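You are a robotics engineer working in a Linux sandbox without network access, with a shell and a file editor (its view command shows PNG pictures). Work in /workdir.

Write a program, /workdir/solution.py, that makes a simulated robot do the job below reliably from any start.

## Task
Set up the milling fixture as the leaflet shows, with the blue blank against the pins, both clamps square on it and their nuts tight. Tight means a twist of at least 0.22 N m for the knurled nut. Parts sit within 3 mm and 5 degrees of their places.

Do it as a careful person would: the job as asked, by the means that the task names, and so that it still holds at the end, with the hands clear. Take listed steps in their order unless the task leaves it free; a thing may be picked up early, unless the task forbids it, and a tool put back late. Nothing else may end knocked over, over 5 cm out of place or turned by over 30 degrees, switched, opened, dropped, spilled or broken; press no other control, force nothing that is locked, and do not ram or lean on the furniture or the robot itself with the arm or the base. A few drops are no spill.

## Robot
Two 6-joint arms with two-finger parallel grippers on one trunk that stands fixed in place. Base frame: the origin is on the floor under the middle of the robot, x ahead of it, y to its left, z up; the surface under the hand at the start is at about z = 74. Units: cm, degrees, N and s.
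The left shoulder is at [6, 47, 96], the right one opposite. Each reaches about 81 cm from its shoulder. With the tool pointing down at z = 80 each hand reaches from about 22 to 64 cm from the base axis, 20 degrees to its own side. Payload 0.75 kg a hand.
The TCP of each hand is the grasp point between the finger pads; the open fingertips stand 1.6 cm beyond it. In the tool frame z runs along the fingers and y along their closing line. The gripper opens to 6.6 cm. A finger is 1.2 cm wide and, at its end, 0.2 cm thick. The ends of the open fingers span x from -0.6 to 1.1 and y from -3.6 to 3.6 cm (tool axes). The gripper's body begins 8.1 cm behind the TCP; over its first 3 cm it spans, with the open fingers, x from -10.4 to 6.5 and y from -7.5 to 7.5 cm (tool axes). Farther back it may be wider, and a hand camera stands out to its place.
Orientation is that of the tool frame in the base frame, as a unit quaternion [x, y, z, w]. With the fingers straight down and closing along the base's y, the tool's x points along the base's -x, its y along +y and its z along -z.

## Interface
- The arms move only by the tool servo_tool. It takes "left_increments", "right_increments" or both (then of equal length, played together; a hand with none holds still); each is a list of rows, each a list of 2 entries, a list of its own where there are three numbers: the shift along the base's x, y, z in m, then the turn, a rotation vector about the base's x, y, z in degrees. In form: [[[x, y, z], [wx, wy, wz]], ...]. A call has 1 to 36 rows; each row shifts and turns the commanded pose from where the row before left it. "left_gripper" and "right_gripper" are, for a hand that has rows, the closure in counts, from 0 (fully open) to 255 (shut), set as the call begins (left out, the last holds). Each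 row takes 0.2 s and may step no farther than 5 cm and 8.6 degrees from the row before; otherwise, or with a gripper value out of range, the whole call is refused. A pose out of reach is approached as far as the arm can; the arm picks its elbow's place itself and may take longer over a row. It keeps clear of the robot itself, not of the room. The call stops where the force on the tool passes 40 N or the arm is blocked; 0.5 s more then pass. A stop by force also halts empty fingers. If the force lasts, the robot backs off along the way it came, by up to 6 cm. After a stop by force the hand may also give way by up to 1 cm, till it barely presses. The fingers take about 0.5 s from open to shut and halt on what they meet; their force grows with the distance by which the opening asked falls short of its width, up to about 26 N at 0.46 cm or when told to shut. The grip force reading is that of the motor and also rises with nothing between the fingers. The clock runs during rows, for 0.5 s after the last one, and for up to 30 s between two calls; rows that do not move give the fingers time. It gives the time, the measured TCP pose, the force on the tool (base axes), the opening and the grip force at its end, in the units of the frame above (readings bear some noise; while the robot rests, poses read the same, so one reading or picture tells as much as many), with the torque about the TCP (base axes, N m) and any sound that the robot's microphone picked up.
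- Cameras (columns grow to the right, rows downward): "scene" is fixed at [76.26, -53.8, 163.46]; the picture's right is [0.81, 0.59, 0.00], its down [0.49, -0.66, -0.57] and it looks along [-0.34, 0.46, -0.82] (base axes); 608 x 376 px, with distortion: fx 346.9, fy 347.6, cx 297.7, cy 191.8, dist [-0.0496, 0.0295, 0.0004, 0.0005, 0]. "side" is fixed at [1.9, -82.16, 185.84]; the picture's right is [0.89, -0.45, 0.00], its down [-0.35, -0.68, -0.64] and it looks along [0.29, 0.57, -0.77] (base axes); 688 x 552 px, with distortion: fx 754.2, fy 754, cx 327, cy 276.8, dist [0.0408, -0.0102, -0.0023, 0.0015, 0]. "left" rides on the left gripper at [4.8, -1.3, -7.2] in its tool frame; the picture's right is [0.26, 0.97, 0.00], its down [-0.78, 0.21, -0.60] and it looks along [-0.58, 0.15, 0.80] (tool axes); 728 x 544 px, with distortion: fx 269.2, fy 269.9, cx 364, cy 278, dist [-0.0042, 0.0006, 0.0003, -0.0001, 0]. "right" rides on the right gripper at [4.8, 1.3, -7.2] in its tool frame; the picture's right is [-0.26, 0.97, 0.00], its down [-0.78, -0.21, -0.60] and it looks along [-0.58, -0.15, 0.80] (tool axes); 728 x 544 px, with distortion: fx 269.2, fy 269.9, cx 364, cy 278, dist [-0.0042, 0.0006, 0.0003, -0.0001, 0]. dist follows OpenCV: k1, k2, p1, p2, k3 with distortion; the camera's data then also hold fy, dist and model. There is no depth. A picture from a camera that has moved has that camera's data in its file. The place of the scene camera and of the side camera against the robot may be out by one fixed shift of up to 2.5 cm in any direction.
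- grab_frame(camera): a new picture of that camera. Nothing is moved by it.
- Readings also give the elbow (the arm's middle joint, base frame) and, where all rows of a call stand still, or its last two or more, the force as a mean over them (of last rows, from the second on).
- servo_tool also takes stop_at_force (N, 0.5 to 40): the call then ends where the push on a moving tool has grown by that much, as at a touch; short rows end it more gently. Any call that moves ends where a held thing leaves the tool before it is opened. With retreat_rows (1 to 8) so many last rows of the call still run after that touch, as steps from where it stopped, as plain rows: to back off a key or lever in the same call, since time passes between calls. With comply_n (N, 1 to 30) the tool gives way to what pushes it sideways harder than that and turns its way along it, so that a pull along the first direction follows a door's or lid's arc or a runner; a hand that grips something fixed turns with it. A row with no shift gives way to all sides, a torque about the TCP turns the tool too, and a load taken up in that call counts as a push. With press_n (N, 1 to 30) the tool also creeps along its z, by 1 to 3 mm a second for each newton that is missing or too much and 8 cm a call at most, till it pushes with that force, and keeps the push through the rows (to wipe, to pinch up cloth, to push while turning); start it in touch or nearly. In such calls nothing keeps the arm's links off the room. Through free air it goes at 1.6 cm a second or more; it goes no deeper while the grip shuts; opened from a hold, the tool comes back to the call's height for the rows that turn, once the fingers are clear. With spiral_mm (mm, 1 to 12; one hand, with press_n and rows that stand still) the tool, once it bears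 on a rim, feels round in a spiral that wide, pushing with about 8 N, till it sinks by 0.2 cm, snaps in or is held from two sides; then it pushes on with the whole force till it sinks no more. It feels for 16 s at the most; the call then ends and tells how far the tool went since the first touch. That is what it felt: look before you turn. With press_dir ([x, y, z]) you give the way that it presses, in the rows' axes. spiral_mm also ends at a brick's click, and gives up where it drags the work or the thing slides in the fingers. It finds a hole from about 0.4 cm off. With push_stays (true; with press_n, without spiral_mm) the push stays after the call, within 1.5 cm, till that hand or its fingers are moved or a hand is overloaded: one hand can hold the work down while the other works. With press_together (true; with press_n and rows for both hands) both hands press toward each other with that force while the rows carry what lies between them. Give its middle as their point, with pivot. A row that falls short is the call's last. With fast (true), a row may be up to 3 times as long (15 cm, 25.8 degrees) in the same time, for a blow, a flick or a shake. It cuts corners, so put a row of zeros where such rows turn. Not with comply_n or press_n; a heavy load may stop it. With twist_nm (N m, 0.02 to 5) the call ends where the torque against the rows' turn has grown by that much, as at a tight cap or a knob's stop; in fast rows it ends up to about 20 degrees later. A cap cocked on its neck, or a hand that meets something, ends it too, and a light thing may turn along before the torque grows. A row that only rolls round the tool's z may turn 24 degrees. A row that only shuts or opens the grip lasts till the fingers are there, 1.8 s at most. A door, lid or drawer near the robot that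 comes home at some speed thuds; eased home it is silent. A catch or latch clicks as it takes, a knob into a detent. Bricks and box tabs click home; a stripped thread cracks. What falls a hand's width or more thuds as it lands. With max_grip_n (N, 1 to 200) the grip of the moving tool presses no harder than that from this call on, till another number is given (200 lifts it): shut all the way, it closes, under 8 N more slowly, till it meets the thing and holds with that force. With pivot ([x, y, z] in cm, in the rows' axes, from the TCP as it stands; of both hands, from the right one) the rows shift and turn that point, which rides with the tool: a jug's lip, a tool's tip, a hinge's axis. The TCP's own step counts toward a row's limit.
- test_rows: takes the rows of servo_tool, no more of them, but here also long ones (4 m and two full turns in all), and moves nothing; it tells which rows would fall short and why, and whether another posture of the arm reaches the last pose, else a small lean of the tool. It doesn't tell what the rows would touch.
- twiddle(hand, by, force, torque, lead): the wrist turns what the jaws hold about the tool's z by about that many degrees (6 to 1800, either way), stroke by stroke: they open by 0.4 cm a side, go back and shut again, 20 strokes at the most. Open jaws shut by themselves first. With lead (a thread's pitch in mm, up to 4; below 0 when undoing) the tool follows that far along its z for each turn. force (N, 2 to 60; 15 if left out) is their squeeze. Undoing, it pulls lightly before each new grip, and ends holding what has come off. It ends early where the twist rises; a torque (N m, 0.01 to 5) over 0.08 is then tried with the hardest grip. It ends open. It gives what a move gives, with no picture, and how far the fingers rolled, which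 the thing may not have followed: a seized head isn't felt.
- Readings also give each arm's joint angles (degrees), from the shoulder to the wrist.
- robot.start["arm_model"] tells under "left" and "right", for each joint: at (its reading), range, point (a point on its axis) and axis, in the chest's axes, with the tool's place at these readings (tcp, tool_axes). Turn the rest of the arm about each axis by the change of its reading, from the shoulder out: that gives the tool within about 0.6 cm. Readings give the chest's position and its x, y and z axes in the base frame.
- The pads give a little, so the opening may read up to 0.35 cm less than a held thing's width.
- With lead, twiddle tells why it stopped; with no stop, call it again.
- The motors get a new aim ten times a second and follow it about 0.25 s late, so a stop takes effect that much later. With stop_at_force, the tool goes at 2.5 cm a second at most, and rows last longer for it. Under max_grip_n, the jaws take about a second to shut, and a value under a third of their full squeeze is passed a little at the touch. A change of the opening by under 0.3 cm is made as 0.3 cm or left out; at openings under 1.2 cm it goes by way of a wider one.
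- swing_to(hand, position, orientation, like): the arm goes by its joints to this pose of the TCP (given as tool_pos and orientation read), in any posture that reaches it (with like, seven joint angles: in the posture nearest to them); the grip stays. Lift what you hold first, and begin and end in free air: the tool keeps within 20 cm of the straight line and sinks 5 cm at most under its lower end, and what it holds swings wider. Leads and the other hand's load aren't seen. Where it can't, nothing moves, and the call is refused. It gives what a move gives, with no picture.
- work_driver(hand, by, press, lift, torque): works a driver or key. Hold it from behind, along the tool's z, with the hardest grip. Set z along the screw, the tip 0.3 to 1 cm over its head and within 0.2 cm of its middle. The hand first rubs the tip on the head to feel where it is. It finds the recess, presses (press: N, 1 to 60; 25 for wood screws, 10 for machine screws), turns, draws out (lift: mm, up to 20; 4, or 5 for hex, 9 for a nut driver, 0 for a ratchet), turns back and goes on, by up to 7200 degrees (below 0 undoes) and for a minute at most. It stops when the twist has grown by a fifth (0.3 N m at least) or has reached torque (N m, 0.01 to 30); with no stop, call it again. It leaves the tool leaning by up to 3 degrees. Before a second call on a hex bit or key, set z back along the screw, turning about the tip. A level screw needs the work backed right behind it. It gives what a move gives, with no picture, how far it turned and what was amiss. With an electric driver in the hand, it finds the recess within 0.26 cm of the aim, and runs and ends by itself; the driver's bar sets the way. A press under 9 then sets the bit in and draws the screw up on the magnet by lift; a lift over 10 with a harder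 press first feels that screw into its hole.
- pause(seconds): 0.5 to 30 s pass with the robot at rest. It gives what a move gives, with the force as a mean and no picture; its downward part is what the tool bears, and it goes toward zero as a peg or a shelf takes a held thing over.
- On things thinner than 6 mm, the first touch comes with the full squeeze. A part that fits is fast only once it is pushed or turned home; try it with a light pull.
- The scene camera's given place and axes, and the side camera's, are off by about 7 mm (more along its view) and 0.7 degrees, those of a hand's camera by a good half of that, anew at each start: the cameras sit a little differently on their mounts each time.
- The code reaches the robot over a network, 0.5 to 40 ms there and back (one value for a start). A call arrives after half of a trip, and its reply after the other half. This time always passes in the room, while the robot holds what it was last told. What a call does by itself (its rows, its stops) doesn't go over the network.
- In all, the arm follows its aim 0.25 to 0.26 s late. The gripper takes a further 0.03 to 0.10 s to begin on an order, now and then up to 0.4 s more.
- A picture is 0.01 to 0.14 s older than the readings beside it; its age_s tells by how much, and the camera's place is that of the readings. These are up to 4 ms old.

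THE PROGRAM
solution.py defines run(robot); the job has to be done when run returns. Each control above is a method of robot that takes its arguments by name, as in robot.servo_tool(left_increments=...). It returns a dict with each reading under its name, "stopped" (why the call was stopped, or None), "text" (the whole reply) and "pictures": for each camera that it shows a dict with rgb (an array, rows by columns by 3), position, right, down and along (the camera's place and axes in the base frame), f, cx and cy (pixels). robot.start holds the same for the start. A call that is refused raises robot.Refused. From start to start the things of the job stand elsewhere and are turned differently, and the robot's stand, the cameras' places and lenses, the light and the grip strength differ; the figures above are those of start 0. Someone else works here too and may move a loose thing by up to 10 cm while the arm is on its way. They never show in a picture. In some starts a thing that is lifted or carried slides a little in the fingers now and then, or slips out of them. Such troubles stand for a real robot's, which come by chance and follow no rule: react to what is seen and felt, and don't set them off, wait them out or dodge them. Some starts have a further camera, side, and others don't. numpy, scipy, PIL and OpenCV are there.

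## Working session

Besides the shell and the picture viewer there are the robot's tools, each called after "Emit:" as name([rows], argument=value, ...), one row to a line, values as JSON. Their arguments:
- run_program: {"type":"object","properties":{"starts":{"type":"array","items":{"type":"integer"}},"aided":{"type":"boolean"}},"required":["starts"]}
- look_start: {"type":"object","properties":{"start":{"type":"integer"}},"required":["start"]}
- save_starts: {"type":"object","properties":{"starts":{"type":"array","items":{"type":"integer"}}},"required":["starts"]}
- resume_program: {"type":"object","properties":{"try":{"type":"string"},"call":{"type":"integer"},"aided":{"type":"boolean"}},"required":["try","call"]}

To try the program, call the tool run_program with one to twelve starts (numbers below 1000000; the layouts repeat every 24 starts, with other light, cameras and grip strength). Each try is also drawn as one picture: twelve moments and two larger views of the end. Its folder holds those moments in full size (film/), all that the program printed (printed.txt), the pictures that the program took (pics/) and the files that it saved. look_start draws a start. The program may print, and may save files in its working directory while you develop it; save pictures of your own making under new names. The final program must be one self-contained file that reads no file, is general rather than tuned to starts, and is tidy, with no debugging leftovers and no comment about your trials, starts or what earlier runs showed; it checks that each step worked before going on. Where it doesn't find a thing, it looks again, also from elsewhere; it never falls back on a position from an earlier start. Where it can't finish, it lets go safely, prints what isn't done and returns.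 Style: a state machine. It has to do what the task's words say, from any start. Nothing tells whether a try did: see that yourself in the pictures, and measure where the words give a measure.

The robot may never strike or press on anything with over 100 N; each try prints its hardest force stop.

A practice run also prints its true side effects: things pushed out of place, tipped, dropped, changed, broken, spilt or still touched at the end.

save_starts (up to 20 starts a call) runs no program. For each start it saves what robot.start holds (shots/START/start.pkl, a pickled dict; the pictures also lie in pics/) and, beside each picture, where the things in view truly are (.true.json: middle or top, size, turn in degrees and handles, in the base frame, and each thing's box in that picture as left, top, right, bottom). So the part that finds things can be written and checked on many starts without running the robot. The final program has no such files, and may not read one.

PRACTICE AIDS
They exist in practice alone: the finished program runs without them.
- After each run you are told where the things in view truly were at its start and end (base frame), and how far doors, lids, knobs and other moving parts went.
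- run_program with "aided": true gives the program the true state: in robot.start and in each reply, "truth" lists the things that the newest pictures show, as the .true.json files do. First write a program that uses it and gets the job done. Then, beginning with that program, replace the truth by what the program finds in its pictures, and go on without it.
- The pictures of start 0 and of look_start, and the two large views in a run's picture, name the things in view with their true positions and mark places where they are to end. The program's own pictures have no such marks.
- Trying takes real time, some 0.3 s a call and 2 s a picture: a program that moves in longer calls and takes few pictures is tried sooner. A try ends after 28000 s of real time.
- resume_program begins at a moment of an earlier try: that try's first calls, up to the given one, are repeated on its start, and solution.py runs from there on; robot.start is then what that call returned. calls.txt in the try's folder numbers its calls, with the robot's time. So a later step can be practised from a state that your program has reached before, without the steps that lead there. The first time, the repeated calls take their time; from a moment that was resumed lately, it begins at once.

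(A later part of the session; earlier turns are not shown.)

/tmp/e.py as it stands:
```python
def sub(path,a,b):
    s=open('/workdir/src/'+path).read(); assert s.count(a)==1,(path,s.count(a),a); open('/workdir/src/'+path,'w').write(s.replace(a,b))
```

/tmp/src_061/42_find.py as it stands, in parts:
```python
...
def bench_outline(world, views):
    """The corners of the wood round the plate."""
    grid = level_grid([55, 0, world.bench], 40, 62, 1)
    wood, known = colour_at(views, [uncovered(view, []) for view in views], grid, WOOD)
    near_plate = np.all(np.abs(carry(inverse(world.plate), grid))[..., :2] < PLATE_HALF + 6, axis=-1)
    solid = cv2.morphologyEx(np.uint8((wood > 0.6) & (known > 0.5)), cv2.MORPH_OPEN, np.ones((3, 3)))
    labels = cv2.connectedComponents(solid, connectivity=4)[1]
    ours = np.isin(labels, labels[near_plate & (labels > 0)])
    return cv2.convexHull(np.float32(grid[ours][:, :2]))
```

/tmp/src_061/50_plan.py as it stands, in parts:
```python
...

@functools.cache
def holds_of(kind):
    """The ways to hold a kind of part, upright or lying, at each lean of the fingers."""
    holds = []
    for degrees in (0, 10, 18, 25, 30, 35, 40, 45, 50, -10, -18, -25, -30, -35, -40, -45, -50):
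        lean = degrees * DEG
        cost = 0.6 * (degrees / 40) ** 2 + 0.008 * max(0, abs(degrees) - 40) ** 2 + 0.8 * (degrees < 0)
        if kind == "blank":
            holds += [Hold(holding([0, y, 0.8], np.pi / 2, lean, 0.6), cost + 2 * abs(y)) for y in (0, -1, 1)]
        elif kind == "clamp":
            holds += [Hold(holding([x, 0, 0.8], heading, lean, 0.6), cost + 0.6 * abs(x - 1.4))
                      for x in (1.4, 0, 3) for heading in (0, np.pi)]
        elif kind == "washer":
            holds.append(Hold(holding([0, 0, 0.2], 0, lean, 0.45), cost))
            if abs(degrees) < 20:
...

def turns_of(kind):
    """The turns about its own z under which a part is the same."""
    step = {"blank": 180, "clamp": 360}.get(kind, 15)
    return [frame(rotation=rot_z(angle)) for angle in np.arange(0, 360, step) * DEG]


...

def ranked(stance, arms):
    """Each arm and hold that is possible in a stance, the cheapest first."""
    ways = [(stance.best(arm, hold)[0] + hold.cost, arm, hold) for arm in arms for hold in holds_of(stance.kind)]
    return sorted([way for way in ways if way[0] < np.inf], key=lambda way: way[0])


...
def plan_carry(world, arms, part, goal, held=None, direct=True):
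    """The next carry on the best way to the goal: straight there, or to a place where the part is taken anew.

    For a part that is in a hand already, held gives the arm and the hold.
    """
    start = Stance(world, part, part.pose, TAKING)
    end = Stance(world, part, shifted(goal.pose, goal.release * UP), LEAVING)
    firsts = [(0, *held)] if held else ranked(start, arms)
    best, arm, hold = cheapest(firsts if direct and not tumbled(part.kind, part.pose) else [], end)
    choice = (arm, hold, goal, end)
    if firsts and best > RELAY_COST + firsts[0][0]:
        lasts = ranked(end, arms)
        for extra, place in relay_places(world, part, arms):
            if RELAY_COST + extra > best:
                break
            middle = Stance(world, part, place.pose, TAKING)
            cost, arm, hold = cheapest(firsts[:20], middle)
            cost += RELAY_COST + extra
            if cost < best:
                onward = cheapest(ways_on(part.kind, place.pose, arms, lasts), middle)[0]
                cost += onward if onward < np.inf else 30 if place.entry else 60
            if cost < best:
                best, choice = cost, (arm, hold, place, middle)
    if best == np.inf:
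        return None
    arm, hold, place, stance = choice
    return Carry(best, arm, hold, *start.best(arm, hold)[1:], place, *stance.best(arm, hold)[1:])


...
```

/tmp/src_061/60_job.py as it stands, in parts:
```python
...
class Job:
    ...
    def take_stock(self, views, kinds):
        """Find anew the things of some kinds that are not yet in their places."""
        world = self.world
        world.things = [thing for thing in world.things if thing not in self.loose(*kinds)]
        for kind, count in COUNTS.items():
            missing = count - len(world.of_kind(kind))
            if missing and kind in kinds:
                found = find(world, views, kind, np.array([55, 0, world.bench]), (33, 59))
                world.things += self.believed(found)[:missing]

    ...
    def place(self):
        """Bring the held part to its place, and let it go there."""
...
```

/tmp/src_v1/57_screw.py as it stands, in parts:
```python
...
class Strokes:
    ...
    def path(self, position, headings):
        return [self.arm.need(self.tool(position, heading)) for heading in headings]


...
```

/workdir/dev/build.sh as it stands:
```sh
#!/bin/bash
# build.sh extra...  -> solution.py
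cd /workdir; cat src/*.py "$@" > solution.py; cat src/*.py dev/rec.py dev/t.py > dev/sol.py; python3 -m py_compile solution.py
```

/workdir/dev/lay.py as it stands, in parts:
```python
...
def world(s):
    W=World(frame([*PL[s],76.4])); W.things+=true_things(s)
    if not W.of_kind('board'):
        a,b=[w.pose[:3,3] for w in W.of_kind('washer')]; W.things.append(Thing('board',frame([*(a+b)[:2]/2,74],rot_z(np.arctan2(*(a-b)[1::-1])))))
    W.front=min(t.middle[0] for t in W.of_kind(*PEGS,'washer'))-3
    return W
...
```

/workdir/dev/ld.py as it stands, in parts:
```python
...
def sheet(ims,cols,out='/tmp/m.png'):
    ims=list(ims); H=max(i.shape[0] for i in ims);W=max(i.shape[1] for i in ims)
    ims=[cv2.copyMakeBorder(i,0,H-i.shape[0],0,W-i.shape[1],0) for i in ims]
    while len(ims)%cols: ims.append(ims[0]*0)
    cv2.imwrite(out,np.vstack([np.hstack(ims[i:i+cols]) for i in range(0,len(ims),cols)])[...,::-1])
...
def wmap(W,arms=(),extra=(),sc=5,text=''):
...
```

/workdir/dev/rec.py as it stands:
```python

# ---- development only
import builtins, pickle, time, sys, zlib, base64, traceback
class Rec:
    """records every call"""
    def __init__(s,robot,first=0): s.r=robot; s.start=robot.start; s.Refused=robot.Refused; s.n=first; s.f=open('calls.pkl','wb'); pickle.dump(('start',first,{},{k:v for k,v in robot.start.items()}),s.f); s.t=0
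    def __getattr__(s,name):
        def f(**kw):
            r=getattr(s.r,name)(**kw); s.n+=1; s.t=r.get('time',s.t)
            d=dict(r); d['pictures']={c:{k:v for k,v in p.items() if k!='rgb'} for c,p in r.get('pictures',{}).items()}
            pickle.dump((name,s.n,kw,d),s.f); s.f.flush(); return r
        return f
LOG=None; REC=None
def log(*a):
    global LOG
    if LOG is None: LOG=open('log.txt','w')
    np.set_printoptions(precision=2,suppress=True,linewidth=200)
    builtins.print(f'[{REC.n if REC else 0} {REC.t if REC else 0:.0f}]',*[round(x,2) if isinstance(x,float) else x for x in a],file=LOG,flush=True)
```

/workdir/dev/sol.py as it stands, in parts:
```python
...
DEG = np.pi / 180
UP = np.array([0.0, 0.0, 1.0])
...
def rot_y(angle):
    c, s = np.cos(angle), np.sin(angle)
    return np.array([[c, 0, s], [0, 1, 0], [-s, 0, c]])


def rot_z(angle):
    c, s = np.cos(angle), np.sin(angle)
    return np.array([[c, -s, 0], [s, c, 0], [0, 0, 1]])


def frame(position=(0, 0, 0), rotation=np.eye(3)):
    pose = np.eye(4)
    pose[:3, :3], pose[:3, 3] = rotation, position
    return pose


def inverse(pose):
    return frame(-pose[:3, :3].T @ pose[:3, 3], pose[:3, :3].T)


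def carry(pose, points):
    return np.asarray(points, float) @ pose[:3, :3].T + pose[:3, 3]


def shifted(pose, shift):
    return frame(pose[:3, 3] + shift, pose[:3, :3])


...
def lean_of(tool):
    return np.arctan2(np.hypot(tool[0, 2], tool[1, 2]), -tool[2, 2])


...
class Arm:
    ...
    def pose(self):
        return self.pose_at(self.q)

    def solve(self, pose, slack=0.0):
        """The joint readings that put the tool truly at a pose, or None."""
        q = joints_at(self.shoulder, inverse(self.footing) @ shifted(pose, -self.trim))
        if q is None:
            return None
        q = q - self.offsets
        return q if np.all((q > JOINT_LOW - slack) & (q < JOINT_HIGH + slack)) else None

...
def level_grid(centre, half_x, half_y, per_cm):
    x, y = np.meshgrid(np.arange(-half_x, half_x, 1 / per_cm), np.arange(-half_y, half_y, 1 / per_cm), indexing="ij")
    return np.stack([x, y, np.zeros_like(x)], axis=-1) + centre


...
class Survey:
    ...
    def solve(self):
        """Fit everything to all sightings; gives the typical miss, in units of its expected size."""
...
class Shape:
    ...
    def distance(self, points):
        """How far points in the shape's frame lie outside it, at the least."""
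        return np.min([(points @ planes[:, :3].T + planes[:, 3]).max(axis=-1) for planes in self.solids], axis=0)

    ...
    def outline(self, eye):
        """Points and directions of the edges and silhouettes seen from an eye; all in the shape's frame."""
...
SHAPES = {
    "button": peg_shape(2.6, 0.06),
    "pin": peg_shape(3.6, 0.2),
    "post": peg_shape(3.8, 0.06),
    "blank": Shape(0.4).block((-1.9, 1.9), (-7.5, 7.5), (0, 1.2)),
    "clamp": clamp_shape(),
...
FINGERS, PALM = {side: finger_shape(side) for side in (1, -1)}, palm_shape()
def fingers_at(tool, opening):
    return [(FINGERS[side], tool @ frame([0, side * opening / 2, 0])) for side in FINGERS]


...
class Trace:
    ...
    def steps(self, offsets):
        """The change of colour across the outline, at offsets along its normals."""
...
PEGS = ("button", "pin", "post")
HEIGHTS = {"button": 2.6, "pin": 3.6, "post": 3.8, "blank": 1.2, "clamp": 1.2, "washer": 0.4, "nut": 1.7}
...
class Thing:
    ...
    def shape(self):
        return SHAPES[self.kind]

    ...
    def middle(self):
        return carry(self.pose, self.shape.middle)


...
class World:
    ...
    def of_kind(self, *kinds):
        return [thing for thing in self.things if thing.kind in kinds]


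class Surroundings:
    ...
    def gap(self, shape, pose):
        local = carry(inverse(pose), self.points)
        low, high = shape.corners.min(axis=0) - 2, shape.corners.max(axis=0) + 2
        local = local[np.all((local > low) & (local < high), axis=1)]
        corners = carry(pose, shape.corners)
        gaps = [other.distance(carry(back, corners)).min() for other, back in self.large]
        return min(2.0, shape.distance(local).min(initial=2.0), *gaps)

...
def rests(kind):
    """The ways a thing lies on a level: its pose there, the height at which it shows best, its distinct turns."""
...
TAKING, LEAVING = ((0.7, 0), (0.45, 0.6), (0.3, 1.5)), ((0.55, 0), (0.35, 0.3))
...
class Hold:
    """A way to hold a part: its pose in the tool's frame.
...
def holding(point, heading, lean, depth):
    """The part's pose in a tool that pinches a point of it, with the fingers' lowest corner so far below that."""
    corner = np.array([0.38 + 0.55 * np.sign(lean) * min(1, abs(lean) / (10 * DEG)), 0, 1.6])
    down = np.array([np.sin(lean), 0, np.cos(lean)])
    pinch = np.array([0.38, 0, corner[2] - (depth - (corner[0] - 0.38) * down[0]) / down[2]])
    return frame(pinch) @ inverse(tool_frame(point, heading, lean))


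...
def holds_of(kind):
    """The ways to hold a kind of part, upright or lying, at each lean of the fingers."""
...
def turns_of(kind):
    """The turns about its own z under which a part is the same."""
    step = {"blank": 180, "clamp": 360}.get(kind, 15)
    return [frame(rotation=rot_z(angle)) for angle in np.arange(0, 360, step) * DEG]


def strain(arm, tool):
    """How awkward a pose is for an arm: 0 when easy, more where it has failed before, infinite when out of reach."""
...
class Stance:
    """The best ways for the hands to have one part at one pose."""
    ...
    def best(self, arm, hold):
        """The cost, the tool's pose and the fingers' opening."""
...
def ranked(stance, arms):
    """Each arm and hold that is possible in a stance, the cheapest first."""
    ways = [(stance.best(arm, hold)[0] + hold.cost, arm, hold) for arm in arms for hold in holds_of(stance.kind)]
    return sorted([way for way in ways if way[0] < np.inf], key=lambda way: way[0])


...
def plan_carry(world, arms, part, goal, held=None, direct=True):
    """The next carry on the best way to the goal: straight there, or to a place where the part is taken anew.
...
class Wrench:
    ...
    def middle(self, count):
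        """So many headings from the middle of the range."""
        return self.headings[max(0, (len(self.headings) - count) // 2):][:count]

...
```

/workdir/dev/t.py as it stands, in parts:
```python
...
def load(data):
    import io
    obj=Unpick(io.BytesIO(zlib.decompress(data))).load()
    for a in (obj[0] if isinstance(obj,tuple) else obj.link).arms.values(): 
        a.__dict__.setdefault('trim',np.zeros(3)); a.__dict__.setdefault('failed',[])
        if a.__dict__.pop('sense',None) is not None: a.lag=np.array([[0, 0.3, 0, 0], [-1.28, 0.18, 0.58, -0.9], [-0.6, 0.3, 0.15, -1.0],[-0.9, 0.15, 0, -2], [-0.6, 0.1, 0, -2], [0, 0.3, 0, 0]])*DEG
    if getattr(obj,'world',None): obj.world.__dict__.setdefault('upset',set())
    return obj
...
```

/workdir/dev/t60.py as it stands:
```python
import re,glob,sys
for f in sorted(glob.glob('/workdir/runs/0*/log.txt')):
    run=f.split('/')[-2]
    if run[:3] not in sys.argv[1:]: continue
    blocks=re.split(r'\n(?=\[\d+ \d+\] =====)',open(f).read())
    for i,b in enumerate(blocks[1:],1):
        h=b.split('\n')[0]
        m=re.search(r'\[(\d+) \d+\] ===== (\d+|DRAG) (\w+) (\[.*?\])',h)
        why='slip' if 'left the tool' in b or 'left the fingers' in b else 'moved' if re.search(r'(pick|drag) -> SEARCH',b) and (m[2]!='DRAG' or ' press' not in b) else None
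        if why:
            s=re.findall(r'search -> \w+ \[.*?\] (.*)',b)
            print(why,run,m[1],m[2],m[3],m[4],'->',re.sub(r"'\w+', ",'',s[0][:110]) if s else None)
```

```bash
cd /workdir; cat dev/ld.py; cat dev/t66.py; sed -n 1,200p /tmp/50_plan_rake.py | grep -n "sweep\|Sweep" | head; ls /tmp/mc*.pkl; grep -n "def fingers_at" -B22 -A12 src/30_shapes.py; grep -n "def tool_frame" -A8 src/*.py; grep -n "PLATE_HALF\|^SHANK\|HEAD_RADIUS" src/20_plate.py src/30_shapes.py | head -5; grep -n "def peg" -A8 src/30_shapes.py;  sed -n 155,175p src/30_shapes.py
```

```text
import sys,pickle,glob,json; sys.path.insert(0,'/workdir/dev')
import sol as S
from sol import *
np.set_printoptions(precision=2,suppress=True,linewidth=200)
def calls(run):
    f=open(f'/workdir/runs/{run}/calls.pkl','rb'); out=[]
    try:
        while True: out.append(pickle.load(f))
    except EOFError: return out
def getview(path):
    v=View.__new__(View); v.__dict__.update(pickle.load(open(path+'.pkl','rb'))); v.field=None
    if 'fingers' not in v.__dict__: v.fingers=fingers_at(v.tool,v.opening)
    return v
def joint_log(run,side,first=None):
    C=calls(run)
    class R: start=C[0][3] if first is None else first; Refused=KeyError
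    l=Link(R()); a=l.arms[side]; rows=[]
    for name,n,kw,r in C[1:]:
        if name=='swing_to' and kw['hand']==side: a.aim=from_quaternion(kw['position'],kw['orientation'])
        for s,w in kw.get(side+'_increments',[]): a.aim=twisted(a.aim,np.r_[np.array(s)*100,np.array(w)*DEG])
        if 'time' in r:
            l.reading=r; a.update()
            if side+'_increments' in kw: rows.append((n,len(kw[side+'_increments']),joints_at(a.shoulder,a.aim)/DEG,a.q/DEG,np.array(r[side+'_force'])))
    return rows

def draw(view,shape,pose,bodies=(),half=60,scale=3.4,centre=None,col=(0,255,0)):
    c=view.project(carry(pose,shape.middle)) if centre is None else np.array(centre,float)
    M=np.array([[scale,0,(half-c[0])*scale],[0,scale,(half-c[1])*scale]]); n=int(2*half*scale)
    im=cv2.warpAffine(view.rgb,M,(n,n),flags=cv2.INTER_CUBIC)
    t=Trace(view,shape,pose,bodies)
    for p in t.pixels@M[:,:2].T+M[:,2]: cv2.circle(im,(int(p[0]*16),int(p[1]*16)),18,col,-1,cv2.LINE_AA,4)
    return im
def sheet(ims,cols,out='/tmp/m.png'):
    ims=list(ims); H=max(i.shape[0] for i in ims);W=max(i.shape[1] for i in ims)
    ims=[cv2.copyMakeBorder(i,0,H-i.shape[0],0,W-i.shape[1],0) for i in ims]
    while len(ims)%cols: ims.append(ims[0]*0)
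    cv2.imwrite(out,np.vstack([np.hstack(ims[i:i+cols]) for i in range(0,len(ims),cols)])[...,::-1])
def label(im,t):
    cv2.putText(im,t,(4,16),0,.5,(0,0,0),3); cv2.putText(im,t,(4,16),0,.5,(255,255,0),1); return im
def picture(run,n,side): 
    return cv2.imread(f'/workdir/runs/{run}/pics/{n:03d}_{side}.png')[...,::-1].copy()
def surveyed(run):
    link,survey,views=S.load(open(sorted(glob.glob(f'/workdir/runs/{run}/state_*.pkz'))[0],'rb').read())
    for side in ('left','right'):
        fs=sorted(glob.glob(f'/workdir/runs/{run}/pics/*_{side}.png'))[1:]
        for v,f in zip([v for v in views if v.arm.side==side],fs): v.rgb=cv2.imread(f)[...,::-1].copy(); v.field=None
    return link,survey,views

def frames(run):
    """call number -> (picture dict with rgb, reading before it)"""
    C=calls(run); fs=sorted(f for f in glob.glob(f'/workdir/runs/{run}/pics/*.png') if not f.split('/')[-1].startswith('000')); fs.sort(key=lambda f:int(f.split('/')[-1].split('_')[0])); out={}; k=len(fs)-sum(c[0]=='grab_frame' for c in C); reading=C[0][3]
    for name,n,kw,r in C[1:]:
        if 'left_tool_pos' in r: reading=r
        if name=='grab_frame': out[n]=(fs[k],r['pictures'][kw['camera']],kw['camera'],reading); k+=1
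    return out
def state_before(run,n):
    f=[f for f in sorted(glob.glob(f'/workdir/runs/{run}/state_*.pkz')) if int(f.split('state_')[1][:4])<=n][-1]
    return S.load(open(f,'rb').read())
def view_at(job,F,n,target=None):
    f,p,side,reading=F[n]; arm=job.link.arms[side]; job.link.reading=reading; arm.update(); arm.trim=np.zeros(3)
    job.link.picture=lambda c:dict(p,rgb=cv2.imread(f)[...,::-1].copy()); sl=time.sleep; time.sleep=lambda t:0
    v=job.hands[arm].look(arm.pose[:3,3] if target is None else target); time.sleep=sl; v.n=n; return v
def wmap(W,arms=(),extra=(),sc=5,text=''):
    im=np.full((75*sc,130*sc,3),255,np.uint8)
    P=lambda p:np.int32(np.c_[(65-p[:,1])*sc,(85-p[:,0])*sc])
    cv2.polylines(im,[P(W.outline.reshape(-1,2))],True,(150,120,60))
    col=dict(button=(0,0,0),pin=(0,160,160),post=(200,150,0),blank=(0,0,255),clamp=(60,60,60),nut=(0,150,0),washer=(200,0,200))
    for t in W.things:
        c=carry(t.pose,t.shape.corners); h=cv2.convexHull(P(c))
        if t.kind in col: cv2.fillConvexPoly(im,h,col[t.kind])
        else: cv2.polylines(im,[h],True,(100,100,100))
        if t.kind in PEGS and not is_upright(t.pose) or t.kind=='clamp': cv2.line(im,*map(tuple,P(carry(t.pose,[[0,0,1.8],[0,0,7]] if t.kind in PEGS else [[0,0,0],[-5,0,0]])).tolist()),(255,0,0))
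    for sh,p in extra: cv2.polylines(im,[cv2.convexHull(P(carry(p,sh.corners)))],True,(255,0,0))
    for a in arms:
        for r in (59,70): cv2.circle(im,tuple(P(a.shoulder[None])[0].tolist()),r*sc,(200,200,200))
    return label(im,text)
def dataset(kinds,pat='*'):
    out=[]
    for f in sorted(glob.glob(f'/tmp/ds_{pat}.pkl')):
        for d in pickle.load(open(f,'rb')):
            if d['kind'] in kinds and d['views']:
                vs=[]
                for x in d['views']:
                    v=View.__new__(View); v.__dict__.update(x); v.field=v.colours=None; v.fingers=fingers_at(v.tool,v.opening); vs.append(v)
                d['views']=vs; d['B']=[(SHAPES[k],p) for k,p in d['bodies']]; out.append(d)
    return out
# MC: what would a clamp used as a rake solve?
import sys,re,glob; sys.path.insert(0,'/workdir/dev')
from ld import *
D=sum([pickle.load(open(f'/tmp/mc{k}.pkl','rb')) for k in (0,1)],[]); k=int(sys.argv[1])
def desc(T): return f"h{np.arctan2(-T[0,1],T[1,1])/DEG:.0f} l{np.arctan2(-T[2,0],-T[2,2])/DEG:.0f}"
for run,i,pose,c in [d for d in D if d[3]==np.inf][k::2]:
    job=S.load(open(sorted(glob.glob(f'/workdir/runs/{run}/state_*.pkz'))[0],'rb').read()); W=job.world; peg=W.things[i]; peg.pose=pose
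    for t,(kind,pl) in zip([t for t in W.things if t.kind=='button' and t is not peg],job.steps): t.pose=pl.pose
    arm=min(job.arms,key=lambda a:np.linalg.norm(a.shoulder-peg.middle)); dist=np.linalg.norm((arm.shoulder-peg.middle)[:2]); t0=time.time()
    if ranked(Stance(W,peg,pose,TAKING),job.arms): print(run,f'{dist:.0f} free now'); continue
    bare=[t for t in W.things if t.kind in('plate','stud','leaflet','stand','board','button')]; keep=W.things; W.things=bare
    ok=ranked(Stance(W,peg,pose,TAKING),job.arms); W.things=keep
    clamp=W.of_kind('clamp')[0]; res=[]; reach=0
    around=Surroundings(W.bodies(peg),peg.middle); inward=arm.bearing(peg.middle)+np.pi
    for sw in (0,20,-20,40,-40,60,-60):
        foot=frame([*peg.middle[:2],W.bench],rot_z(inward+sw*DEG)); d=foot[:3,0]
        back=-((carry(peg.pose,peg.shape.corners)-peg.middle)@d).min()+1.0
        for turn in ((0,90,0),(0,-90,0)):
          for e in (0,np.pi):
            r=frame(rotation=rot_z(e)@rot(np.multiply(turn,DEG)))@frame(-clamp.shape.middle); p=foot@frame([-back,0,4.35])@r
            if around.gap(clamp.shape,p)<0.3: continue
            ways=[w for w in ranked(Stance(W,clamp,p,LEAVING),job.arms) if not w[2].lying]
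            if not ways: continue
            reach+=1
            for L in (3,5,7,9,12):
                if min(around.gap(peg.shape,shifted(peg.pose,d*s+.1*UP)) for s in np.arange(1,L+.1))<.3: break
                across=foot@frame([L,0,0],rot_z(np.pi/2))@rests('button')[-1][0]
                n=sum(bool(ranked(Stance(W,peg,q,TAKING),[arm])) for q in (across,shifted(peg.pose,d*L)))
                if n==2: res.append((sw,L)); break
            break
          else: continue
          break
    print(run,f'{dist:.0f}','clearing helps' if ok else '', 'starts',reach,res,f'{time.time()-t0:.0f}s',flush=True)
/tmp/mc0.pkl
/tmp/mc1.pkl
156-    """The gripper behind its fingers: rail, camera, bracket and motor."""
157-    shape = Shape().solid(box((-3, 3.5), (-7.5, 7.5), (-11, -7.3))).solid(box((3.5, 6.8), (-3, 3), (-11, -6.3)))
158-    return shape.solid(box((-10.4, 0), (-3, 3), (-15, -9))).solid(box((-4.5, 5), (-4.5, 4.5), (-24, -11)))
159-
160-
161-SHAPES = {
162-    "button": peg_shape(2.6, 0.06),
163-    "pin": peg_shape(3.6, 0.2),
164-    "post": peg_shape(3.8, 0.06),
165-    "blank": Shape(0.4).block((-1.9, 1.9), (-7.5, 7.5), (0, 1.2)),
166-    "clamp": clamp_shape(),
167-    "washer": Shape().barrel(1.1, 0, 0.4).rim(1.1, 0.38).rim(1.1, 0.02).rim(0.44, 0.38),
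168-    "nut": nut_shape(),
169-    "stud": Shape().barrel(0.39, 0, 4.85).rim(0.39, 4.85),
170-    "stand": Shape(0.7).block((-7, 7), (-7.5, 7.5), (0, 2.2)),
171-    "board": board_shape(),
172-    "plate": plate_shape(),
173-    "leaflet": leaflet_shape(),
174-}
175-FINGERS, PALM = {side: finger_shape(side) for side in (1, -1)}, palm_shape()
176-
177-
178:def fingers_at(tool, opening):
179-    return [(FINGERS[side], tool @ frame([0, side * opening / 2, 0])) for side in FINGERS]
180-
181-
182-# ---------------------------------------------------------------- fitting shapes to pictures
183-
184-def edge_field(view):
185-    """Per pixel, how clear an edge runs through it, as a vector at twice the angle of the edge's normal."""
186-    if view.field is None:
187-        tone = np.log(cv2.GaussianBlur(view.rgb.astype(np.float32), (0, 0), 0.8) + 25)
188-        tone += 4 * (tone - tone.mean(axis=2, keepdims=True))
189-        dx, dy = cv2.Sobel(tone, -1, 1, 0, scale=1 / 8), cv2.Sobel(tone, -1, 0, 1, scale=1 / 8)
190-        doubled = np.stack([(dx * dx - dy * dy).mean(axis=2), 2 * (dx * dy).mean(axis=2)], axis=-1)
src/00_head.py:77:def tool_frame(position, heading, lean):
src/00_head.py-78-    """Fingers down, closing level and across the heading, tips leaning out along the heading."""
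src/00_head.py-79-    return frame(position, rot_z(heading) @ rot_y(np.pi - lean))
src/00_head.py-80-
src/00_head.py-81-
src/00_head.py-82-def heading_of(tool):
src/00_head.py-83-    return np.arctan2(-tool[0, 1], tool[1, 1])
src/00_head.py-84-
src/00_head.py-85-
src/20_plate.py:69:PLATE_HEIGHT, PLATE_HALF = 2.4, np.array([8.0, 12.0])
src/30_shapes.py:99:SHANK, HEAD_RADIUS, SHANK_RADIUS = 1.4, 0.7, 0.39
src/30_shapes.py:104:    shape = Shape(0.16).barrel(SHANK_RADIUS, tip, neck).barrel(HEAD_RADIUS, neck, length - bevel)
src/30_shapes.py:105:    return shape.rim(SHANK_RADIUS, tip).rim(HEAD_RADIUS, neck).cap(HEAD_RADIUS, length, bevel)
102:def peg_shape(length, bevel):
103-    tip, neck = 0.12, SHANK + 0.04
104-    shape = Shape(0.16).barrel(SHANK_RADIUS, tip, neck).barrel(HEAD_RADIUS, neck, length - bevel)
105-    return shape.rim(SHANK_RADIUS, tip).rim(HEAD_RADIUS, neck).cap(HEAD_RADIUS, length, bevel)
106-
107-
108-def nut_shape():
109-    """A knurled disc on a hub."""
110-    shape = Shape(0.25).barrel(0.9, 0, 0.58).barrel(1.51, 0.58, 1.64)
def palm_shape():
    """The gripper behind its fingers: rail, camera, bracket and motor."""
    shape = Shape().solid(box((-3, 3.5), (-7.5, 7.5), (-11, -7.3))).solid(box((3.5, 6.8), (-3, 3), (-11, -6.3)))
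    return shape.solid(box((-10.4, 0), (-3, 3), (-15, -9))).solid(box((-4.5, 5), (-4.5, 4.5), (-24, -11)))


SHAPES = {
    "button": peg_shape(2.6, 0.06),
    "pin": peg_shape(3.6, 0.2),
    "post": peg_shape(3.8, 0.06),
    "blank": Shape(0.4).block((-1.9, 1.9), (-7.5, 7.5), (0, 1.2)),
    "clamp": clamp_shape(),
    "washer": Shape().barrel(1.1, 0, 0.4).rim(1.1, 0.38).rim(1.1, 0.02).rim(0.44, 0.38),
    "nut": nut_shape(),
    "stud": Shape().barrel(0.39, 0, 4.85).rim(0.39, 4.85),
    "stand": Shape(0.7).block((-7, 7), (-7.5, 7.5), (0, 2.2)),
    "board": board_shape(),
    "plate": plate_shape(),
    "leaflet": leaflet_shape(),
}
FINGERS, PALM = {side: finger_shape(side) for side in (1, -1)}, palm_shape()
```

```bash
cd /workdir; bash dev/build.sh dev/rec.py dev/t.py >/dev/null; bash dev/build.sh; cat > dev/t70.py <<'EOF'
import sys,re,glob; sys.path.insert(0,'/workdir/dev')
from ld import *
def desc(T): return f"h{np.arctan2(-T[0,1],T[1,1])/DEG:.0f} l{np.arctan2(-T[2,0],-T[2,2])/DEG:.0f}"
job=S.load(open(sorted(glob.glob('/workdir/runs/053_start105/state_*.pkz'))[0],'rb').read()); W=job.world
print(W.plate[:3,3], W.outline.reshape(-1,2).tolist())
peg=min(W.of_kind('button'),key=lambda t:np.linalg.norm(t.middle-[57.9,6.8,75]))
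ims=[]
for yaw in (-6,174,84,-96):
    peg.pose=frame([57,-0.2,W.bench],rot_z(yaw*DEG))@rests('button')[-1][0]
    st=Stance(W,peg,peg.pose,TAKING); r=ranked(st,job.arms)
    print(yaw,len(r),[(round(c,1),a.side,desc(st.best(a,h)[1]),h.span) for c,a,h in r[:3]])
    p=plan_carry(W,job.arms,peg,job.steps[2][1]); print('  plan',p and (p.cost,p.arm.side))
    if yaw==-6:
        for a in job.arms:
            for h in holds_of('button'):
                if h.lying:
                    for turn in turns_of('button'):
                        tool=peg.pose@turn@inverse(h.pose)
                        if abs(tool[2,1])<.1 and lean_of(tool)<52*DEG and strain(a,tool)<np.inf:
                            op=(h.span or 1.4)+.6
                            print('    ',a.side,desc(tool),h.span,round(strain(a,tool),1),'up',a.solve(shifted(tool,4*UP),3*DEG) is not None,'palm',round(st.around.gap(PALM,tool),2),'fingers',[round(st.around.gap(*f),2) for f in fingers_at(tool,op)], round(carry(tool,PALM.corners)[:,2].min()-W.bench,1))
sheet([wmap(W,job.arms,sc=7)],1)
EOF
cd dev; python3 t70.py
```

```text
[ 45.36 -10.26  76.35] [[94.0, 54.0], [63.0, 55.0], [34.0, 55.0], [25.0, 54.0], [25.0, -62.0], [94.0, -62.0]]
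-6 0 []
  plan None
     left h-46 l45 2.7 1.9 up True palm 0.44 fingers [2.0, np.float64(-0.18)] 1.6
     left h134 l-45 2.7 3.9 up True palm -0.94 fingers [np.float64(-0.67), 2.0] 0.4
     right h34 l45 2.7 1.6 up True palm -0.82 fingers [np.float64(-0.32), np.float64(0.66)] 1.6
     right h-146 l-45 2.7 2.2 up True palm -1.92 fingers [np.float64(0.66), np.float64(-0.66)] 0.4
174 0 []
  plan None
84 0 []
  plan None
-96 0 []
  plan None
```

```bash
cd /workdir; grep -l "mc{" dev/*.py; cat dev/t59.py | head -40; cat > /tmp/c.py <<'EOF'
import sys; sys.path.insert(0,'/workdir/dev')
from ld import *
D=sum([pickle.load(open(f'/tmp/mc{k}.pkl','rb')) for k in (0,1)],[])
print(len(D),sum(d[3]==np.inf for d in D))
ds=np.array([min(np.hypot(d[2][0,3]-6,d[2][1,3]-s*47) for s in(1,-1)) for d in D]); bad=np.array([d[3]==np.inf for d in D])
for lo,hi in ((0,30),(30,55),(55,60),(60,64),(64,68),(68,70),(70,72),(72,74),(74,76),(76,90)): m=(ds>=lo)&(ds<hi); print(lo,hi,m.sum(),bad[m].sum())
EOF
python3 /tmp/c.py; python3 dev/t60.py 045 046 047 048 053 2>&1 | tail -50
```

```text
dev/t61.py
dev/t62.py
dev/t66.py
dev/t68.py
# planning for lying pegs: sequence of carries
import sys,re,glob; sys.path.insert(0,'/workdir/dev')
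from ld import *
def desc(T): return f"h{np.arctan2(-T[0,1],T[1,1])/DEG:.0f} l{np.arctan2(-T[2,0],-T[2,2])/DEG:.0f}"
cases=[('035_start64',185),('035_start68',107),('035_start69',141),('035_start70',101),('045_start73',197),('045_start75',159),('045_start76',174),('045_start78',127),('046_start80',111),('046_start89',112),('047_start92',101),('047_start92',174),('047_start92',316),('047_start93',108),('047_start95',141),('047_start95',182),('047_start95',303),('047_start97',205),('046_start82',212)]
k=int(sys.argv[1]) if len(sys.argv)>1 else None
for run,n in (cases if k is None else cases[k::2]):
    job=state_before(run,n); out=[]; t0=time.time()
    for a in job.arms: a.failed=[]
    for i in range(4):
        r=job.choose()
        if r is not State.PICK: out.append(r.name); break
        p=job.plan; fin=p.place is job.step[1]
        out.append(f"{job.part.kind} {p.arm.side[0]} c{p.cost:.1f} {desc(p.pick)} q6={p.arm.solve(p.pick)[5]/DEG:.0f} q5={p.arm.solve(p.pick)[4]/DEG:.0f} > {desc(p.drop)} {'' if fin else 'hole' if p.place.entry else 'flat'} {'rough' if p.hold.span else ''}")
        if fin: break
        job.part.pose=p.place.pose
    print(run,n,f'{time.time()-t0:.0f}s',' | '.join(out),flush=True)
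852 55
0 30 46 0
30 55 524 3
55 60 123 3
60 64 51 4
64 68 52 7
68 70 20 6
70 72 10 8
72 74 19 17
74 76 6 6
76 90 1 1
moved 046_start80 103 2 button [31.86 44.94 75.34] -> [(33.4, 54.7, 74.7)]
slip 046_start81 286 10 clamp [ 41.49 -36.84  74.53] -> [(44.0, -36.6, 74.5)]
moved 046_start84 66 0 button [66.01 24.37 75.41] -> [(34.0, 49.4, 75.4), (65.6, 28.3, 75.4), (57.9, 20.2, 74.7)]
moved 046_start89 64 0 button [60.78 11.36 75.34] -> [(60.5, 16.3, 75.4), (66.7, 17.8, 75.4), (64.5, 16.0, 74.7)]
moved 046_start91 242 DRAG blank [ 69.87 -28.32  74.6 ] -> [(71.8, -20.8, 74.6)]
slip 047_start103 385 13 nut [ 57.47 -26.64  74.84] -> [(50.2, -42.0, 74.8), (57.5, -26.5, 74.7)]
moved 047_start92 64 0 button [ 61.67 -17.21  75.43] -> [(32.3, 27.0, 75.3), (48.4, 11.3, 74.7), (55.3, -14.2, 74.9)]
slip 047_start92 574 14 nut [ 50.3  -51.86  74.92] -> [(50.2, -51.8, 74.9)]
moved 047_start93 82 1 button [58.97 17.27 75.4 ] -> [(46.6, 48.9, 75.5), (62.5, 26.5, 74.8)]
slip 047_start93 123 2 button [31.43  6.31 74.83] -> [(34.7, 6.6, 74.8)]
slip 047_start95 356 8 blank [ 65.55 -24.89  74.5 ] -> [(66.1, -24.9, 74.5)]
slip 047_start99 301 10 clamp [ 45.03 -14.19  74.57] -> [(42.9, -15.1, 74.5)]
moved 048_start112 98 2 button [63.41 20.52 75.35] -> [(55.4, 16.2, 74.7)]
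moved 048_start113 64 0 button [60.78 11.39 75.43] -> [(60.6, 16.3, 75.4), (66.7, 17.9, 75.4), (65.1, 3.2, 74.8)]
slip 048_start116 249 9 clamp [ 59.18 -25.67  74.63] -> [(41.0, -37.2, 74.7), (62.0, -27.6, 74.6)]
slip 048_start116 470 14 nut [ 50.21 -51.81  74.85] -> None
moved 048_start117 317 10 clamp [28.98 -6.06 74.62] -> [(35.2, -3.3, 74.6)]
moved 048_start118 64 0 button [37.89  6.85 75.28] -> [(36.5, 20.1, 75.3), (39.7, 1.7, 74.6), (32.5, 15.2, 74.7)]
moved 048_start119 62 0 button [43.15 12.99 75.35] -> [(43.0, 36.1, 75.3), (39.9, 25.5, 75.4), (37.4, 15.6, 74.7)]
slip 048_start121 292 10 clamp [ 59.11 -31.41  74.6 ] -> [(58.8, -31.4, 74.6)]
moved 048_start140 64 0 button [ 61.65 -17.19  75.41] -> [(32.1, 27.0, 75.3), (48.3, 11.3, 74.7), (59.0, -10.2, 74.8)]
slip 053_start106 549 14 nut [ 70.2  -36.2   74.66] -> [(70.4, -36.1, 74.7)]
moved 053_start107 121 2 button [36.9  43.42 75.31] -> [(34.6, 50.4, 74.7)]
slip 053_start107 292 9 clamp [36.56  1.59 74.58] -> [(48.9, -18.4, 74.6), (36.7, 2.6, 74.6)]
moved 053_start109 103 2 button [54.24 42.77 75.39] -> [(52.1, 50.2, 74.7)]
slip 053_start109 111 2 button [52.11 50.17 74.68] -> [(52.5, 53.1, 74.6)]
moved 053_start111 244 10 clamp [ 53.42 -19.52  74.52] -> [(49.6, -27.8, 74.5)]
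slip 053_start115 535 14 nut [ 48.5  -33.47  74.76] -> [(48.6, -33.5, 74.8)]
slip 053_start115 550 14 nut [ 48.56 -33.5   74.75] -> [(52.9, -34.8, 74.8)]
moved 053_start120 264 10 clamp [ 46.85 -34.15  74.58] -> [(48.6, -28.9, 74.6)]
```

```bash
cd /workdir; cat dev/t61.py | head -20; cat > dev/t71.py <<'EOF'
# MC: what do richer rough holds solve?
import sys,re,glob; sys.path.insert(0,'/workdir/dev')
from ld import *
D=sum([pickle.load(open(f'/tmp/mc{k}.pkl','rb')) for k in (0,1)],[]); k=int(sys.argv[1])
def desc(T): return f"h{np.arctan2(-T[0,1],T[1,1])/DEG:.0f} l{np.arctan2(-T[2,0],-T[2,2])/DEG:.0f}"
def snatches(kind,shorts=(0,0.35)):
    length,lying=HEIGHTS[kind],frame(rotation=rot_y(np.pi/2)); out=[]
    for deg,h,short in itertools.product((0,20,30,37,43,48),range(0,360,10),shorts):
        h=h*DEG; c,s=abs(np.cos(h)),abs(np.sin(h))
        along=min(length-.4,2.5) if s<.7 else length/2
        span=1.4*c+2*along*s*(1 if s>=.7 else .5)
        pose=holding(np.array([along,0,0])-short*np.array([np.cos(h),np.sin(h),0]),h,deg*DEG,0.56)@lying
        out.append(Hold(pose,9+3*short,True,span))
    return out
H=snatches('button')
cases=[d for d in D if d[3]==np.inf]
for run,i,pose,c in cases[k::2]:
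    job=S.load(open(sorted(glob.glob(f'/workdir/runs/{run}/state_*.pkz'))[0],'rb').read()); W=job.world; peg=W.things[i]; peg.pose=pose
    for t,(kind,pl) in zip([t for t in W.things if t.kind=='button' and t is not peg],job.steps): t.pose=pl.pose
    arm=min(job.arms,key=lambda a:np.linalg.norm(a.shoulder-peg.middle)); dist=np.linalg.norm((arm.shoulder-peg.middle)[:2]); t0=time.time()
    st=Stance(W,peg,pose,TAKING)
    if ranked(st,job.arms): print(f'{dist:.0f}',run,'free now'); continue
    ways=sorted([(st.best(a,h)[0]+h.cost,a,h) for a in job.arms for h in H],key=lambda w:w[0]); ways=[w for w in ways if w[0]<np.inf]
    near=sorted([(t.shape.distance(carry(inverse(t.pose),peg.middle)),t.kind) for t in W.things if t is not peg])[0]
    print(f'{dist:.0f}',run,peg.middle[:2].round(1),f'near {near[1]} {near[0]:.1f}',len(ways),[(round(c,1),a.side[0],desc(st.best(a,h)[1]),round(h.span,1)) for c,a,h in ways[:1]],f'{time.time()-t0:.0f}s',flush=True)
EOF
cd dev; (python3 t71.py 0 > /tmp/o0 & python3 t71.py 1 > /tmp/o1; wait); sort -n /tmp/o0 /tmp/o1 | sed 's/np.float64//g'
```

```text
# Monte Carlo: buttons moved by 5..10 cm and lying; which can be picked?
import sys,re,glob; sys.path.insert(0,'/workdir/dev')
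from ld import *
k=int(sys.argv[1]); out=[]
for s in range(80,104)[k::2]:
    run=f"{'046' if s<92 else '047'}_start{s}"; rng=np.random.default_rng(s)
    job=S.load(open(sorted(glob.glob(f'/workdir/runs/{run}/state_*.pkz'))[0],'rb').read()); W=job.world
    bad=n=0
    for i,part in enumerate(W.things):
        if part.kind!='button' or part.middle[2]>75.8: continue
        home=part.pose; c=0
        for t in range(60):
            a,r=rng.uniform(0,2*np.pi),rng.uniform(5,10)
            spot=np.r_[carry(home,part.shape.middle)[:2]+r*np.array([np.cos(a),np.sin(a)]),W.bench]
            pose=frame(spot,rot_z(rng.uniform(0,2*np.pi)))@rests('button')[-1][0]
            if W.margin(spot)<3 or Surroundings(W.bodies(part),spot).gap(part.shape,pose)<0.4: continue
            part.pose=pose; ways=ranked(Stance(W,part,pose,TAKING),job.arms); n+=1; c+=1
            out.append((run,i,pose,ways[0][0] if ways else np.inf)); bad+=not ways
            part.pose=home
            if c>=12: break
32 047_start98 [29.9 25.4] near pin 1.7 11 [((13.3), 'l', 'h84 l20', (2.3))] 1s
35 047_start103 [37.5 32.3] near pin 1.7 6 [((13.4), 'l', 'h-144 l20', (2.9))] 2s
43 046_start80 free now
57 047_start98 [56.2 19.5] near post 1.0 0 [] 2s
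58 047_start96 [48.5  8.1] near stand 1.9 12 [((13.6), 'r', 'h56 l37', (2.9))] 1s
59 047_start97 free now
61 046_start88 [55.4 11.2] near plate 1.9 3 [((14.9), 'l', 'h168 l-10', (2.8))] 1s
62 046_start87 [56.4 11.2] near post 0.9 0 [] 1s
64 046_start82 [60.9 14.2] near plate 1.6 19 [((9.7), 'l', 'h-80 l34', (2.9))] 1s
65 046_start88 [56.3  5.4] near plate 2.8 4 [((14.4), 'l', 'h-68 l30', (1.8))] 1s
66 046_start81 [63.5 14.4] near pin 3.0 15 [((12.6), 'l', 'h-72 l48', (3.0))] 1s
67 046_start81 [62.2 10.8] near pin 2.6 6 [((12.6), 'l', 'h-42 l35', (2.8))] 1s
68 046_start89 [62.   8.1] near plate 4.0 6 [((13.0), 'l', 'h-33 l30', (2.5))] 0s
68 046_start89 [62.7  9.9] near plate 4.7 2 [((12.4), 'l', 'h-34 l30', (1.4))] 0s
68 046_start89 [63.4 10.3] near plate 5.4 12 [((11.3), 'l', 'h-41 l30', (2.9))] 0s
69 046_start82 [70.4 23.3] near stand 4.0 8 [((11.5), 'l', 'h-16 l37', (1.8))] 0s
69 046_start88 [59.1  3.6] near plate 5.6 14 [((11.9), 'l', 'h-64 l33', (2.8))] 0s
69 046_start89 [59.4  3.5] near plate 1.5 0 [] 0s
69 046_start89 [61.7  6. ] near plate 3.8 0 [] 0s
69 046_start89 [65.4 12.4] near plate 7.4 4 [((12.9), 'l', 'h-59 l48', (2.3))] 0s
70 046_start89 [63.9  7. ] near plate 5.9 0 [] 0s
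70 046_start89 [66.1 11.6] near plate 8.1 2 [((13.9), 'l', 'h-51 l43', (2.9))] 0s
70 046_start89 free now
71 046_start81 [60.1 -0.8] near plate 6.7 1 [((14.8), 'l', 'h-53 l48', (2.9))] 0s
71 046_start81 [61.2 -1.7] near leaflet 6.1 0 [] 0s
71 046_start86 [74.7 27.9] near leaflet 11.4 5 [((12.2), 'l', 'h-8 l48', (2.1))] 0s
71 046_start87 [61.7  3.1] near leaflet 3.5 0 [] 0s
71 046_start89 [62.3  4.2] near plate 4.4 1 [((16.2), 'l', 'h-40 l37', (1.8))] 0s
72 046_start82 [69.  12.8] near post 1.8 2 [((15.4), 'l', 'h-30 l43', (2.3))] 0s
72 046_start82 [69.2 13.3] near post 2.3 0 [] 0s
72 046_start82 [69.7 12.6] near post 2.1 0 [] 0s
72 046_start82 [71.3 17.4] near stand 4.8 0 [] 0s
72 046_start84 [74.8 27.3] near leaflet 1.5 0 [] 0s
72 046_start87 [63.6  4.2] near leaflet 1.7 0 [] 0s
72 046_start88 [62.   2.4] near leaflet 7.1 0 [] 0s
72 046_start88 [62.8  2.8] near leaflet 6.3 0 [] 0s
72 046_start89 [66.8  8. ] near leaflet 8.7 0 [] 0s
73 046_start82 [71.9 14.8] near post 5.1 0 [] 0s
73 046_start87 [62.6 -1.3] near leaflet 2.2 0 [] 0s
73 046_start88 [62.4  0.2] near blank 6.5 0 [] 0s
73 046_start88 [62.6  0.2] near blank 6.4 0 [] 0s
73 046_start88 [62.7  0.4] near leaflet 6.6 0 [] 0s
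73 046_start89 [64.   2.3] near clamp 4.9 0 [] 0s
73 046_start89 [74.7 21.8] near leaflet 3.0 0 [] 0s
74 046_start81 [63.8  0. ] near leaflet 3.5 0 [] 0s
74 046_start81 [63.8  0.3] near leaflet 3.6 0 [] 0s
74 046_start82 [72.6 15.6] near stand 6.2 0 [] 0s
74 046_start82 [75.5 21.5] near leaflet 4.7 0 [] 0s
74 046_start86 [77.6 29.7] near leaflet 13.0 0 [] 0s
74 046_start89 [74.1 19. ] near leaflet 3.2 0 [] 0s
75 046_start81 [64.6 -0.2] near leaflet 2.7 0 [] 0s
75 046_start86 [75.9 19.5] near leaflet 2.9 0 [] 0s
75 046_start86 [78.3 27.7] near leaflet 10.9 0 [] 0s
76 046_start82 [73.9 13.5] near post 6.1 0 [] 0s
77 046_start82 [75.2 14.3] near leaflet 5.5 0 [] 0s
```

```bash
cd /workdir; python3 - <<'EOF'
exec(open('/tmp/e.py').read())
sub('42_find.py','level_grid([55, 0, world.bench], 40, 62, 1)','level_grid([55, 0, world.bench], 40, 80, 1)')
sub('60_job.py','np.array([55, 0, world.bench]), (33, 59))','np.array([55, 0, world.bench]), (33, 72))')
sub('50_plan.py','''def turns_of(kind):''','''@functools.cache
def snatches_of(kind):
    """Rough holds from all sides, for a lying peg that no other hold can get at."""
    headings = [degrees * DEG for degrees in range(0, 360, 10) if degrees % 180 and kind in PEGS]
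    holds = []
    for lean, heading in itertools.product(np.array([0, 20, 30, 34, 38, 42, 45, 48]) * DEG, headings):
        along = HEIGHTS[kind] / 2 + 0.7 * np.cos(heading) ** 2
        pose = holding([along, 0, 0], heading, lean, 0.56) @ frame(rotation=rot_y(np.pi / 2))
        span = 2 * np.abs(carry(pose, SHAPES[kind].corners)[:, 1]).max()
        holds.append(Hold(pose, 8 + abs(np.sin(2 * heading)), True, span))
    return holds


def turns_of(kind):''')
sub('50_plan.py','''def ranked(stance, arms):
    """Each arm and hold that is possible in a stance, the cheapest first."""
    ways = [(stance.best(arm, hold)[0] + hold.cost, arm, hold) for arm in arms for hold in holds_of(stance.kind)]
''','''def ranked(stance, arms, holds=holds_of):
    """Each arm and hold that is possible in a stance, the cheapest first."""
    ways = [(stance.best(arm, hold)[0] + hold.cost, arm, hold) for arm in arms for hold in holds(stance.kind)]
''')
sub('50_plan.py','''if held else ranked(start, arms)
''','''if held else ranked(start, arms) or ranked(start, arms, snatches_of)
''')
EOF
bash dev/build.sh dev/rec.py dev/t.py; awk 'length>120' src/*.py
cat > dev/t72.py <<'EOF'
# MC: full plans with the snatches
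import sys,re,glob; sys.path.insert(0,'/workdir/dev')
from ld import *
D=sum([pickle.load(open(f'/tmp/mc{k}.pkl','rb')) for k in (0,1)],[]); k=int(sys.argv[1])
def desc(T): return f"h{np.arctan2(-T[0,1],T[1,1])/DEG:.0f} l{np.arctan2(-T[2,0],-T[2,2])/DEG:.0f}"
cases=[d for d in D if d[3]==np.inf]+[('053_start105',None,frame([57,-0.2,73.95],rot_z(y*DEG))@rests('button')[-1][0],0) for y in (-6,174,84,-96)]
for run,i,pose,c in cases[k::2]:
    job=S.load(open(sorted(glob.glob(f'/workdir/runs/{run}/state_*.pkz'))[0],'rb').read()); W=job.world
    peg=W.things[i] if i else min(W.of_kind('button'),key=lambda t:np.linalg.norm(t.middle-[57.9,6.8,75])); peg.pose=pose
    for t,(kind,pl) in zip([t for t in W.things if t.kind=='button' and t is not peg],job.steps): t.pose=pl.pose
    arm=min(job.arms,key=lambda a:np.linalg.norm(a.shoulder-peg.middle)); dist=np.linalg.norm((arm.shoulder-peg.middle)[:2]); t0=time.time()
    if dist>72.6: continue
    p=plan_carry(W,job.arms,peg,job.steps[2][1])
    print(f'{dist:.1f}',run,peg.middle[:2].round(1),p and f'{p.cost:.0f} {p.arm.side[0]} {desc(p.pick)} span {p.hold.span:.1f} open {p.opening:.1f} > {desc(p.drop)} {p.place.pose[:2,3].round()} {p.place.hole}',f'{time.time()-t0:.0f}s',flush=True)
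EOF
cd dev; (python3 t72.py 0 > /tmp/o0 & python3 t72.py 1 > /tmp/o1; wait); sort -n /tmp/o0 /tmp/o1
```

```text
32.2 047_start98 [29.9 25.4] 23 l h-156 l38 span 2.4 open 3.8 > h-98 l38 [31.  0.] -1 3s
34.8 047_start103 [37.5 32.3] None 1s
42.5 046_start80 [34.3 15.2] 17 l h149 l-10 span 0.0 open 2.3 > h-90 l-10 [32.  0.] -1 4s
57.3 047_start98 [56.2 19.5] 22 l h3 l20 span 1.9 open 3.3 > h-70 l20 [32. -7.] -1 4s
57.6 047_start96 [48.5  8.1] 22 l h-94 l0 span 1.9 open 3.3 > h70 l0 [32. -2.] -1 4s
59.2 047_start97 [45.   2.5] 11 l h4 l30 span 0.0 open 2.8 > h-90 l30 [42. -2.] -1 3s
61.0 046_start88 [55.4 11.2] 26 l h-101 l30 span 1.5 open 2.1 > h-80 l30 [32.  5.] -1 4s
61.8 046_start87 [56.4 11.2] None 1s
64.0 046_start82 [60.9 14.2] 19 l h-80 l28 span 2.7 open 4.1 > h-161 l28 [39. 10.] -1 2s
65.3 046_start88 [56.3  5.4] 23 l h-68 l30 span 1.5 open 2.4 > h-77 l30 [31.  0.] -1 3s
66.1 046_start81 [63.5 14.4] 23 l h-61 l34 span 2.7 open 3.3 > h-19 l34 [ 32. -10.] -1 4s
66.9 046_start81 [62.2 10.8] 24 l h-42 l35 span 2.7 open 3.6 > h-170 l5 [34.  8.] -1 4s
67.8 046_start89 [62.7  9.9] 20 l h-24 l34 span 1.5 open 2.9 > h-35 l34 [33. -5.] -1 2s
68.2 046_start89 [62.   8.1] 22 l h-23 l30 span 2.7 open 4.1 > h-40 l30 [ 36. -10.] -1 3s
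68.2 046_start89 [63.4 10.3] 21 l h-62 l34 span 2.7 open 4.1 > h-116 l34 [33. -5.] -1 3s
68.6 046_start88 [59.1  3.6] 20 l h-33 l34 span 2.7 open 4.1 > h-140 l34 [32.  5.] -1 4s
68.7 046_start82 [70.4 23.3] 20 l h-16 l34 span 1.5 open 2.9 > h-80 l34 [42.  8.] -1 2s
68.8 046_start89 [65.4 12.4] 22 l h-49 l38 span 1.9 open 3.3 > h-42 l38 [33. -5.] -1 2s
68.9 046_start89 [59.4  3.5] None 0s
69.2 046_start89 [61.7  6. ] 25 l h-37 l34 span 2.7 open 3.6 > h5 l34 [33. -0.] -1 2s
69.2 053_start105 [57.  -0.2] 23 l h-25 l34 span 2.7 open 4.1 > h-19 l34 [ 32. -10.] -1 3s
69.2 053_start105 [57.  -0.2] 25 l h-25 l34 span 2.7 open 4.1 > h-19 l34 [ 32. -12.] -1 2s
69.2 053_start105 [57.  -0.2] 31 l h-36 l38 span 2.4 open 3.3 > h-120 l38 [34. 10.] -1 2s
69.2 053_start105 [57.  -0.2] None 0s
69.8 046_start89 [66.1 11.6] 23 l h-51 l42 span 2.7 open 4.1 > h-116 l28 [33. -5.] -1 2s
70.0 046_start89 [66.8 12.3] 20 l h-49 l45 span 2.6 open 4.0 > h45 l-30 [33. -0.] -1 3s
70.4 046_start89 [63.9  7. ] None 0s
70.7 046_start89 [62.3  4.2] None 0s
70.9 046_start87 [61.7  3.1] None 0s
71.1 046_start81 [60.1 -0.8] None 0s
71.3 046_start86 [74.7 27.9] 22 l h-18 l45 span 1.5 open 2.9 > h-80 l45 [36. -7.] -1 2s
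71.4 046_start81 [61.2 -1.7] None 0s
71.6 046_start82 [69.2 13.3] None 0s
71.6 046_start84 [74.8 27.3] None 0s
71.6 046_start88 [62.   2.4] None 0s
71.7 046_start82 [69.  12.8] None 0s
71.7 046_start82 [71.3 17.4] None 0s
71.8 046_start87 [63.6  4.2] None 0s
72.0 046_start88 [62.8  2.8] None 0s
72.2 046_start89 [66.8  8. ] None 0s
72.4 046_start82 [69.7 12.6] None 0s
```

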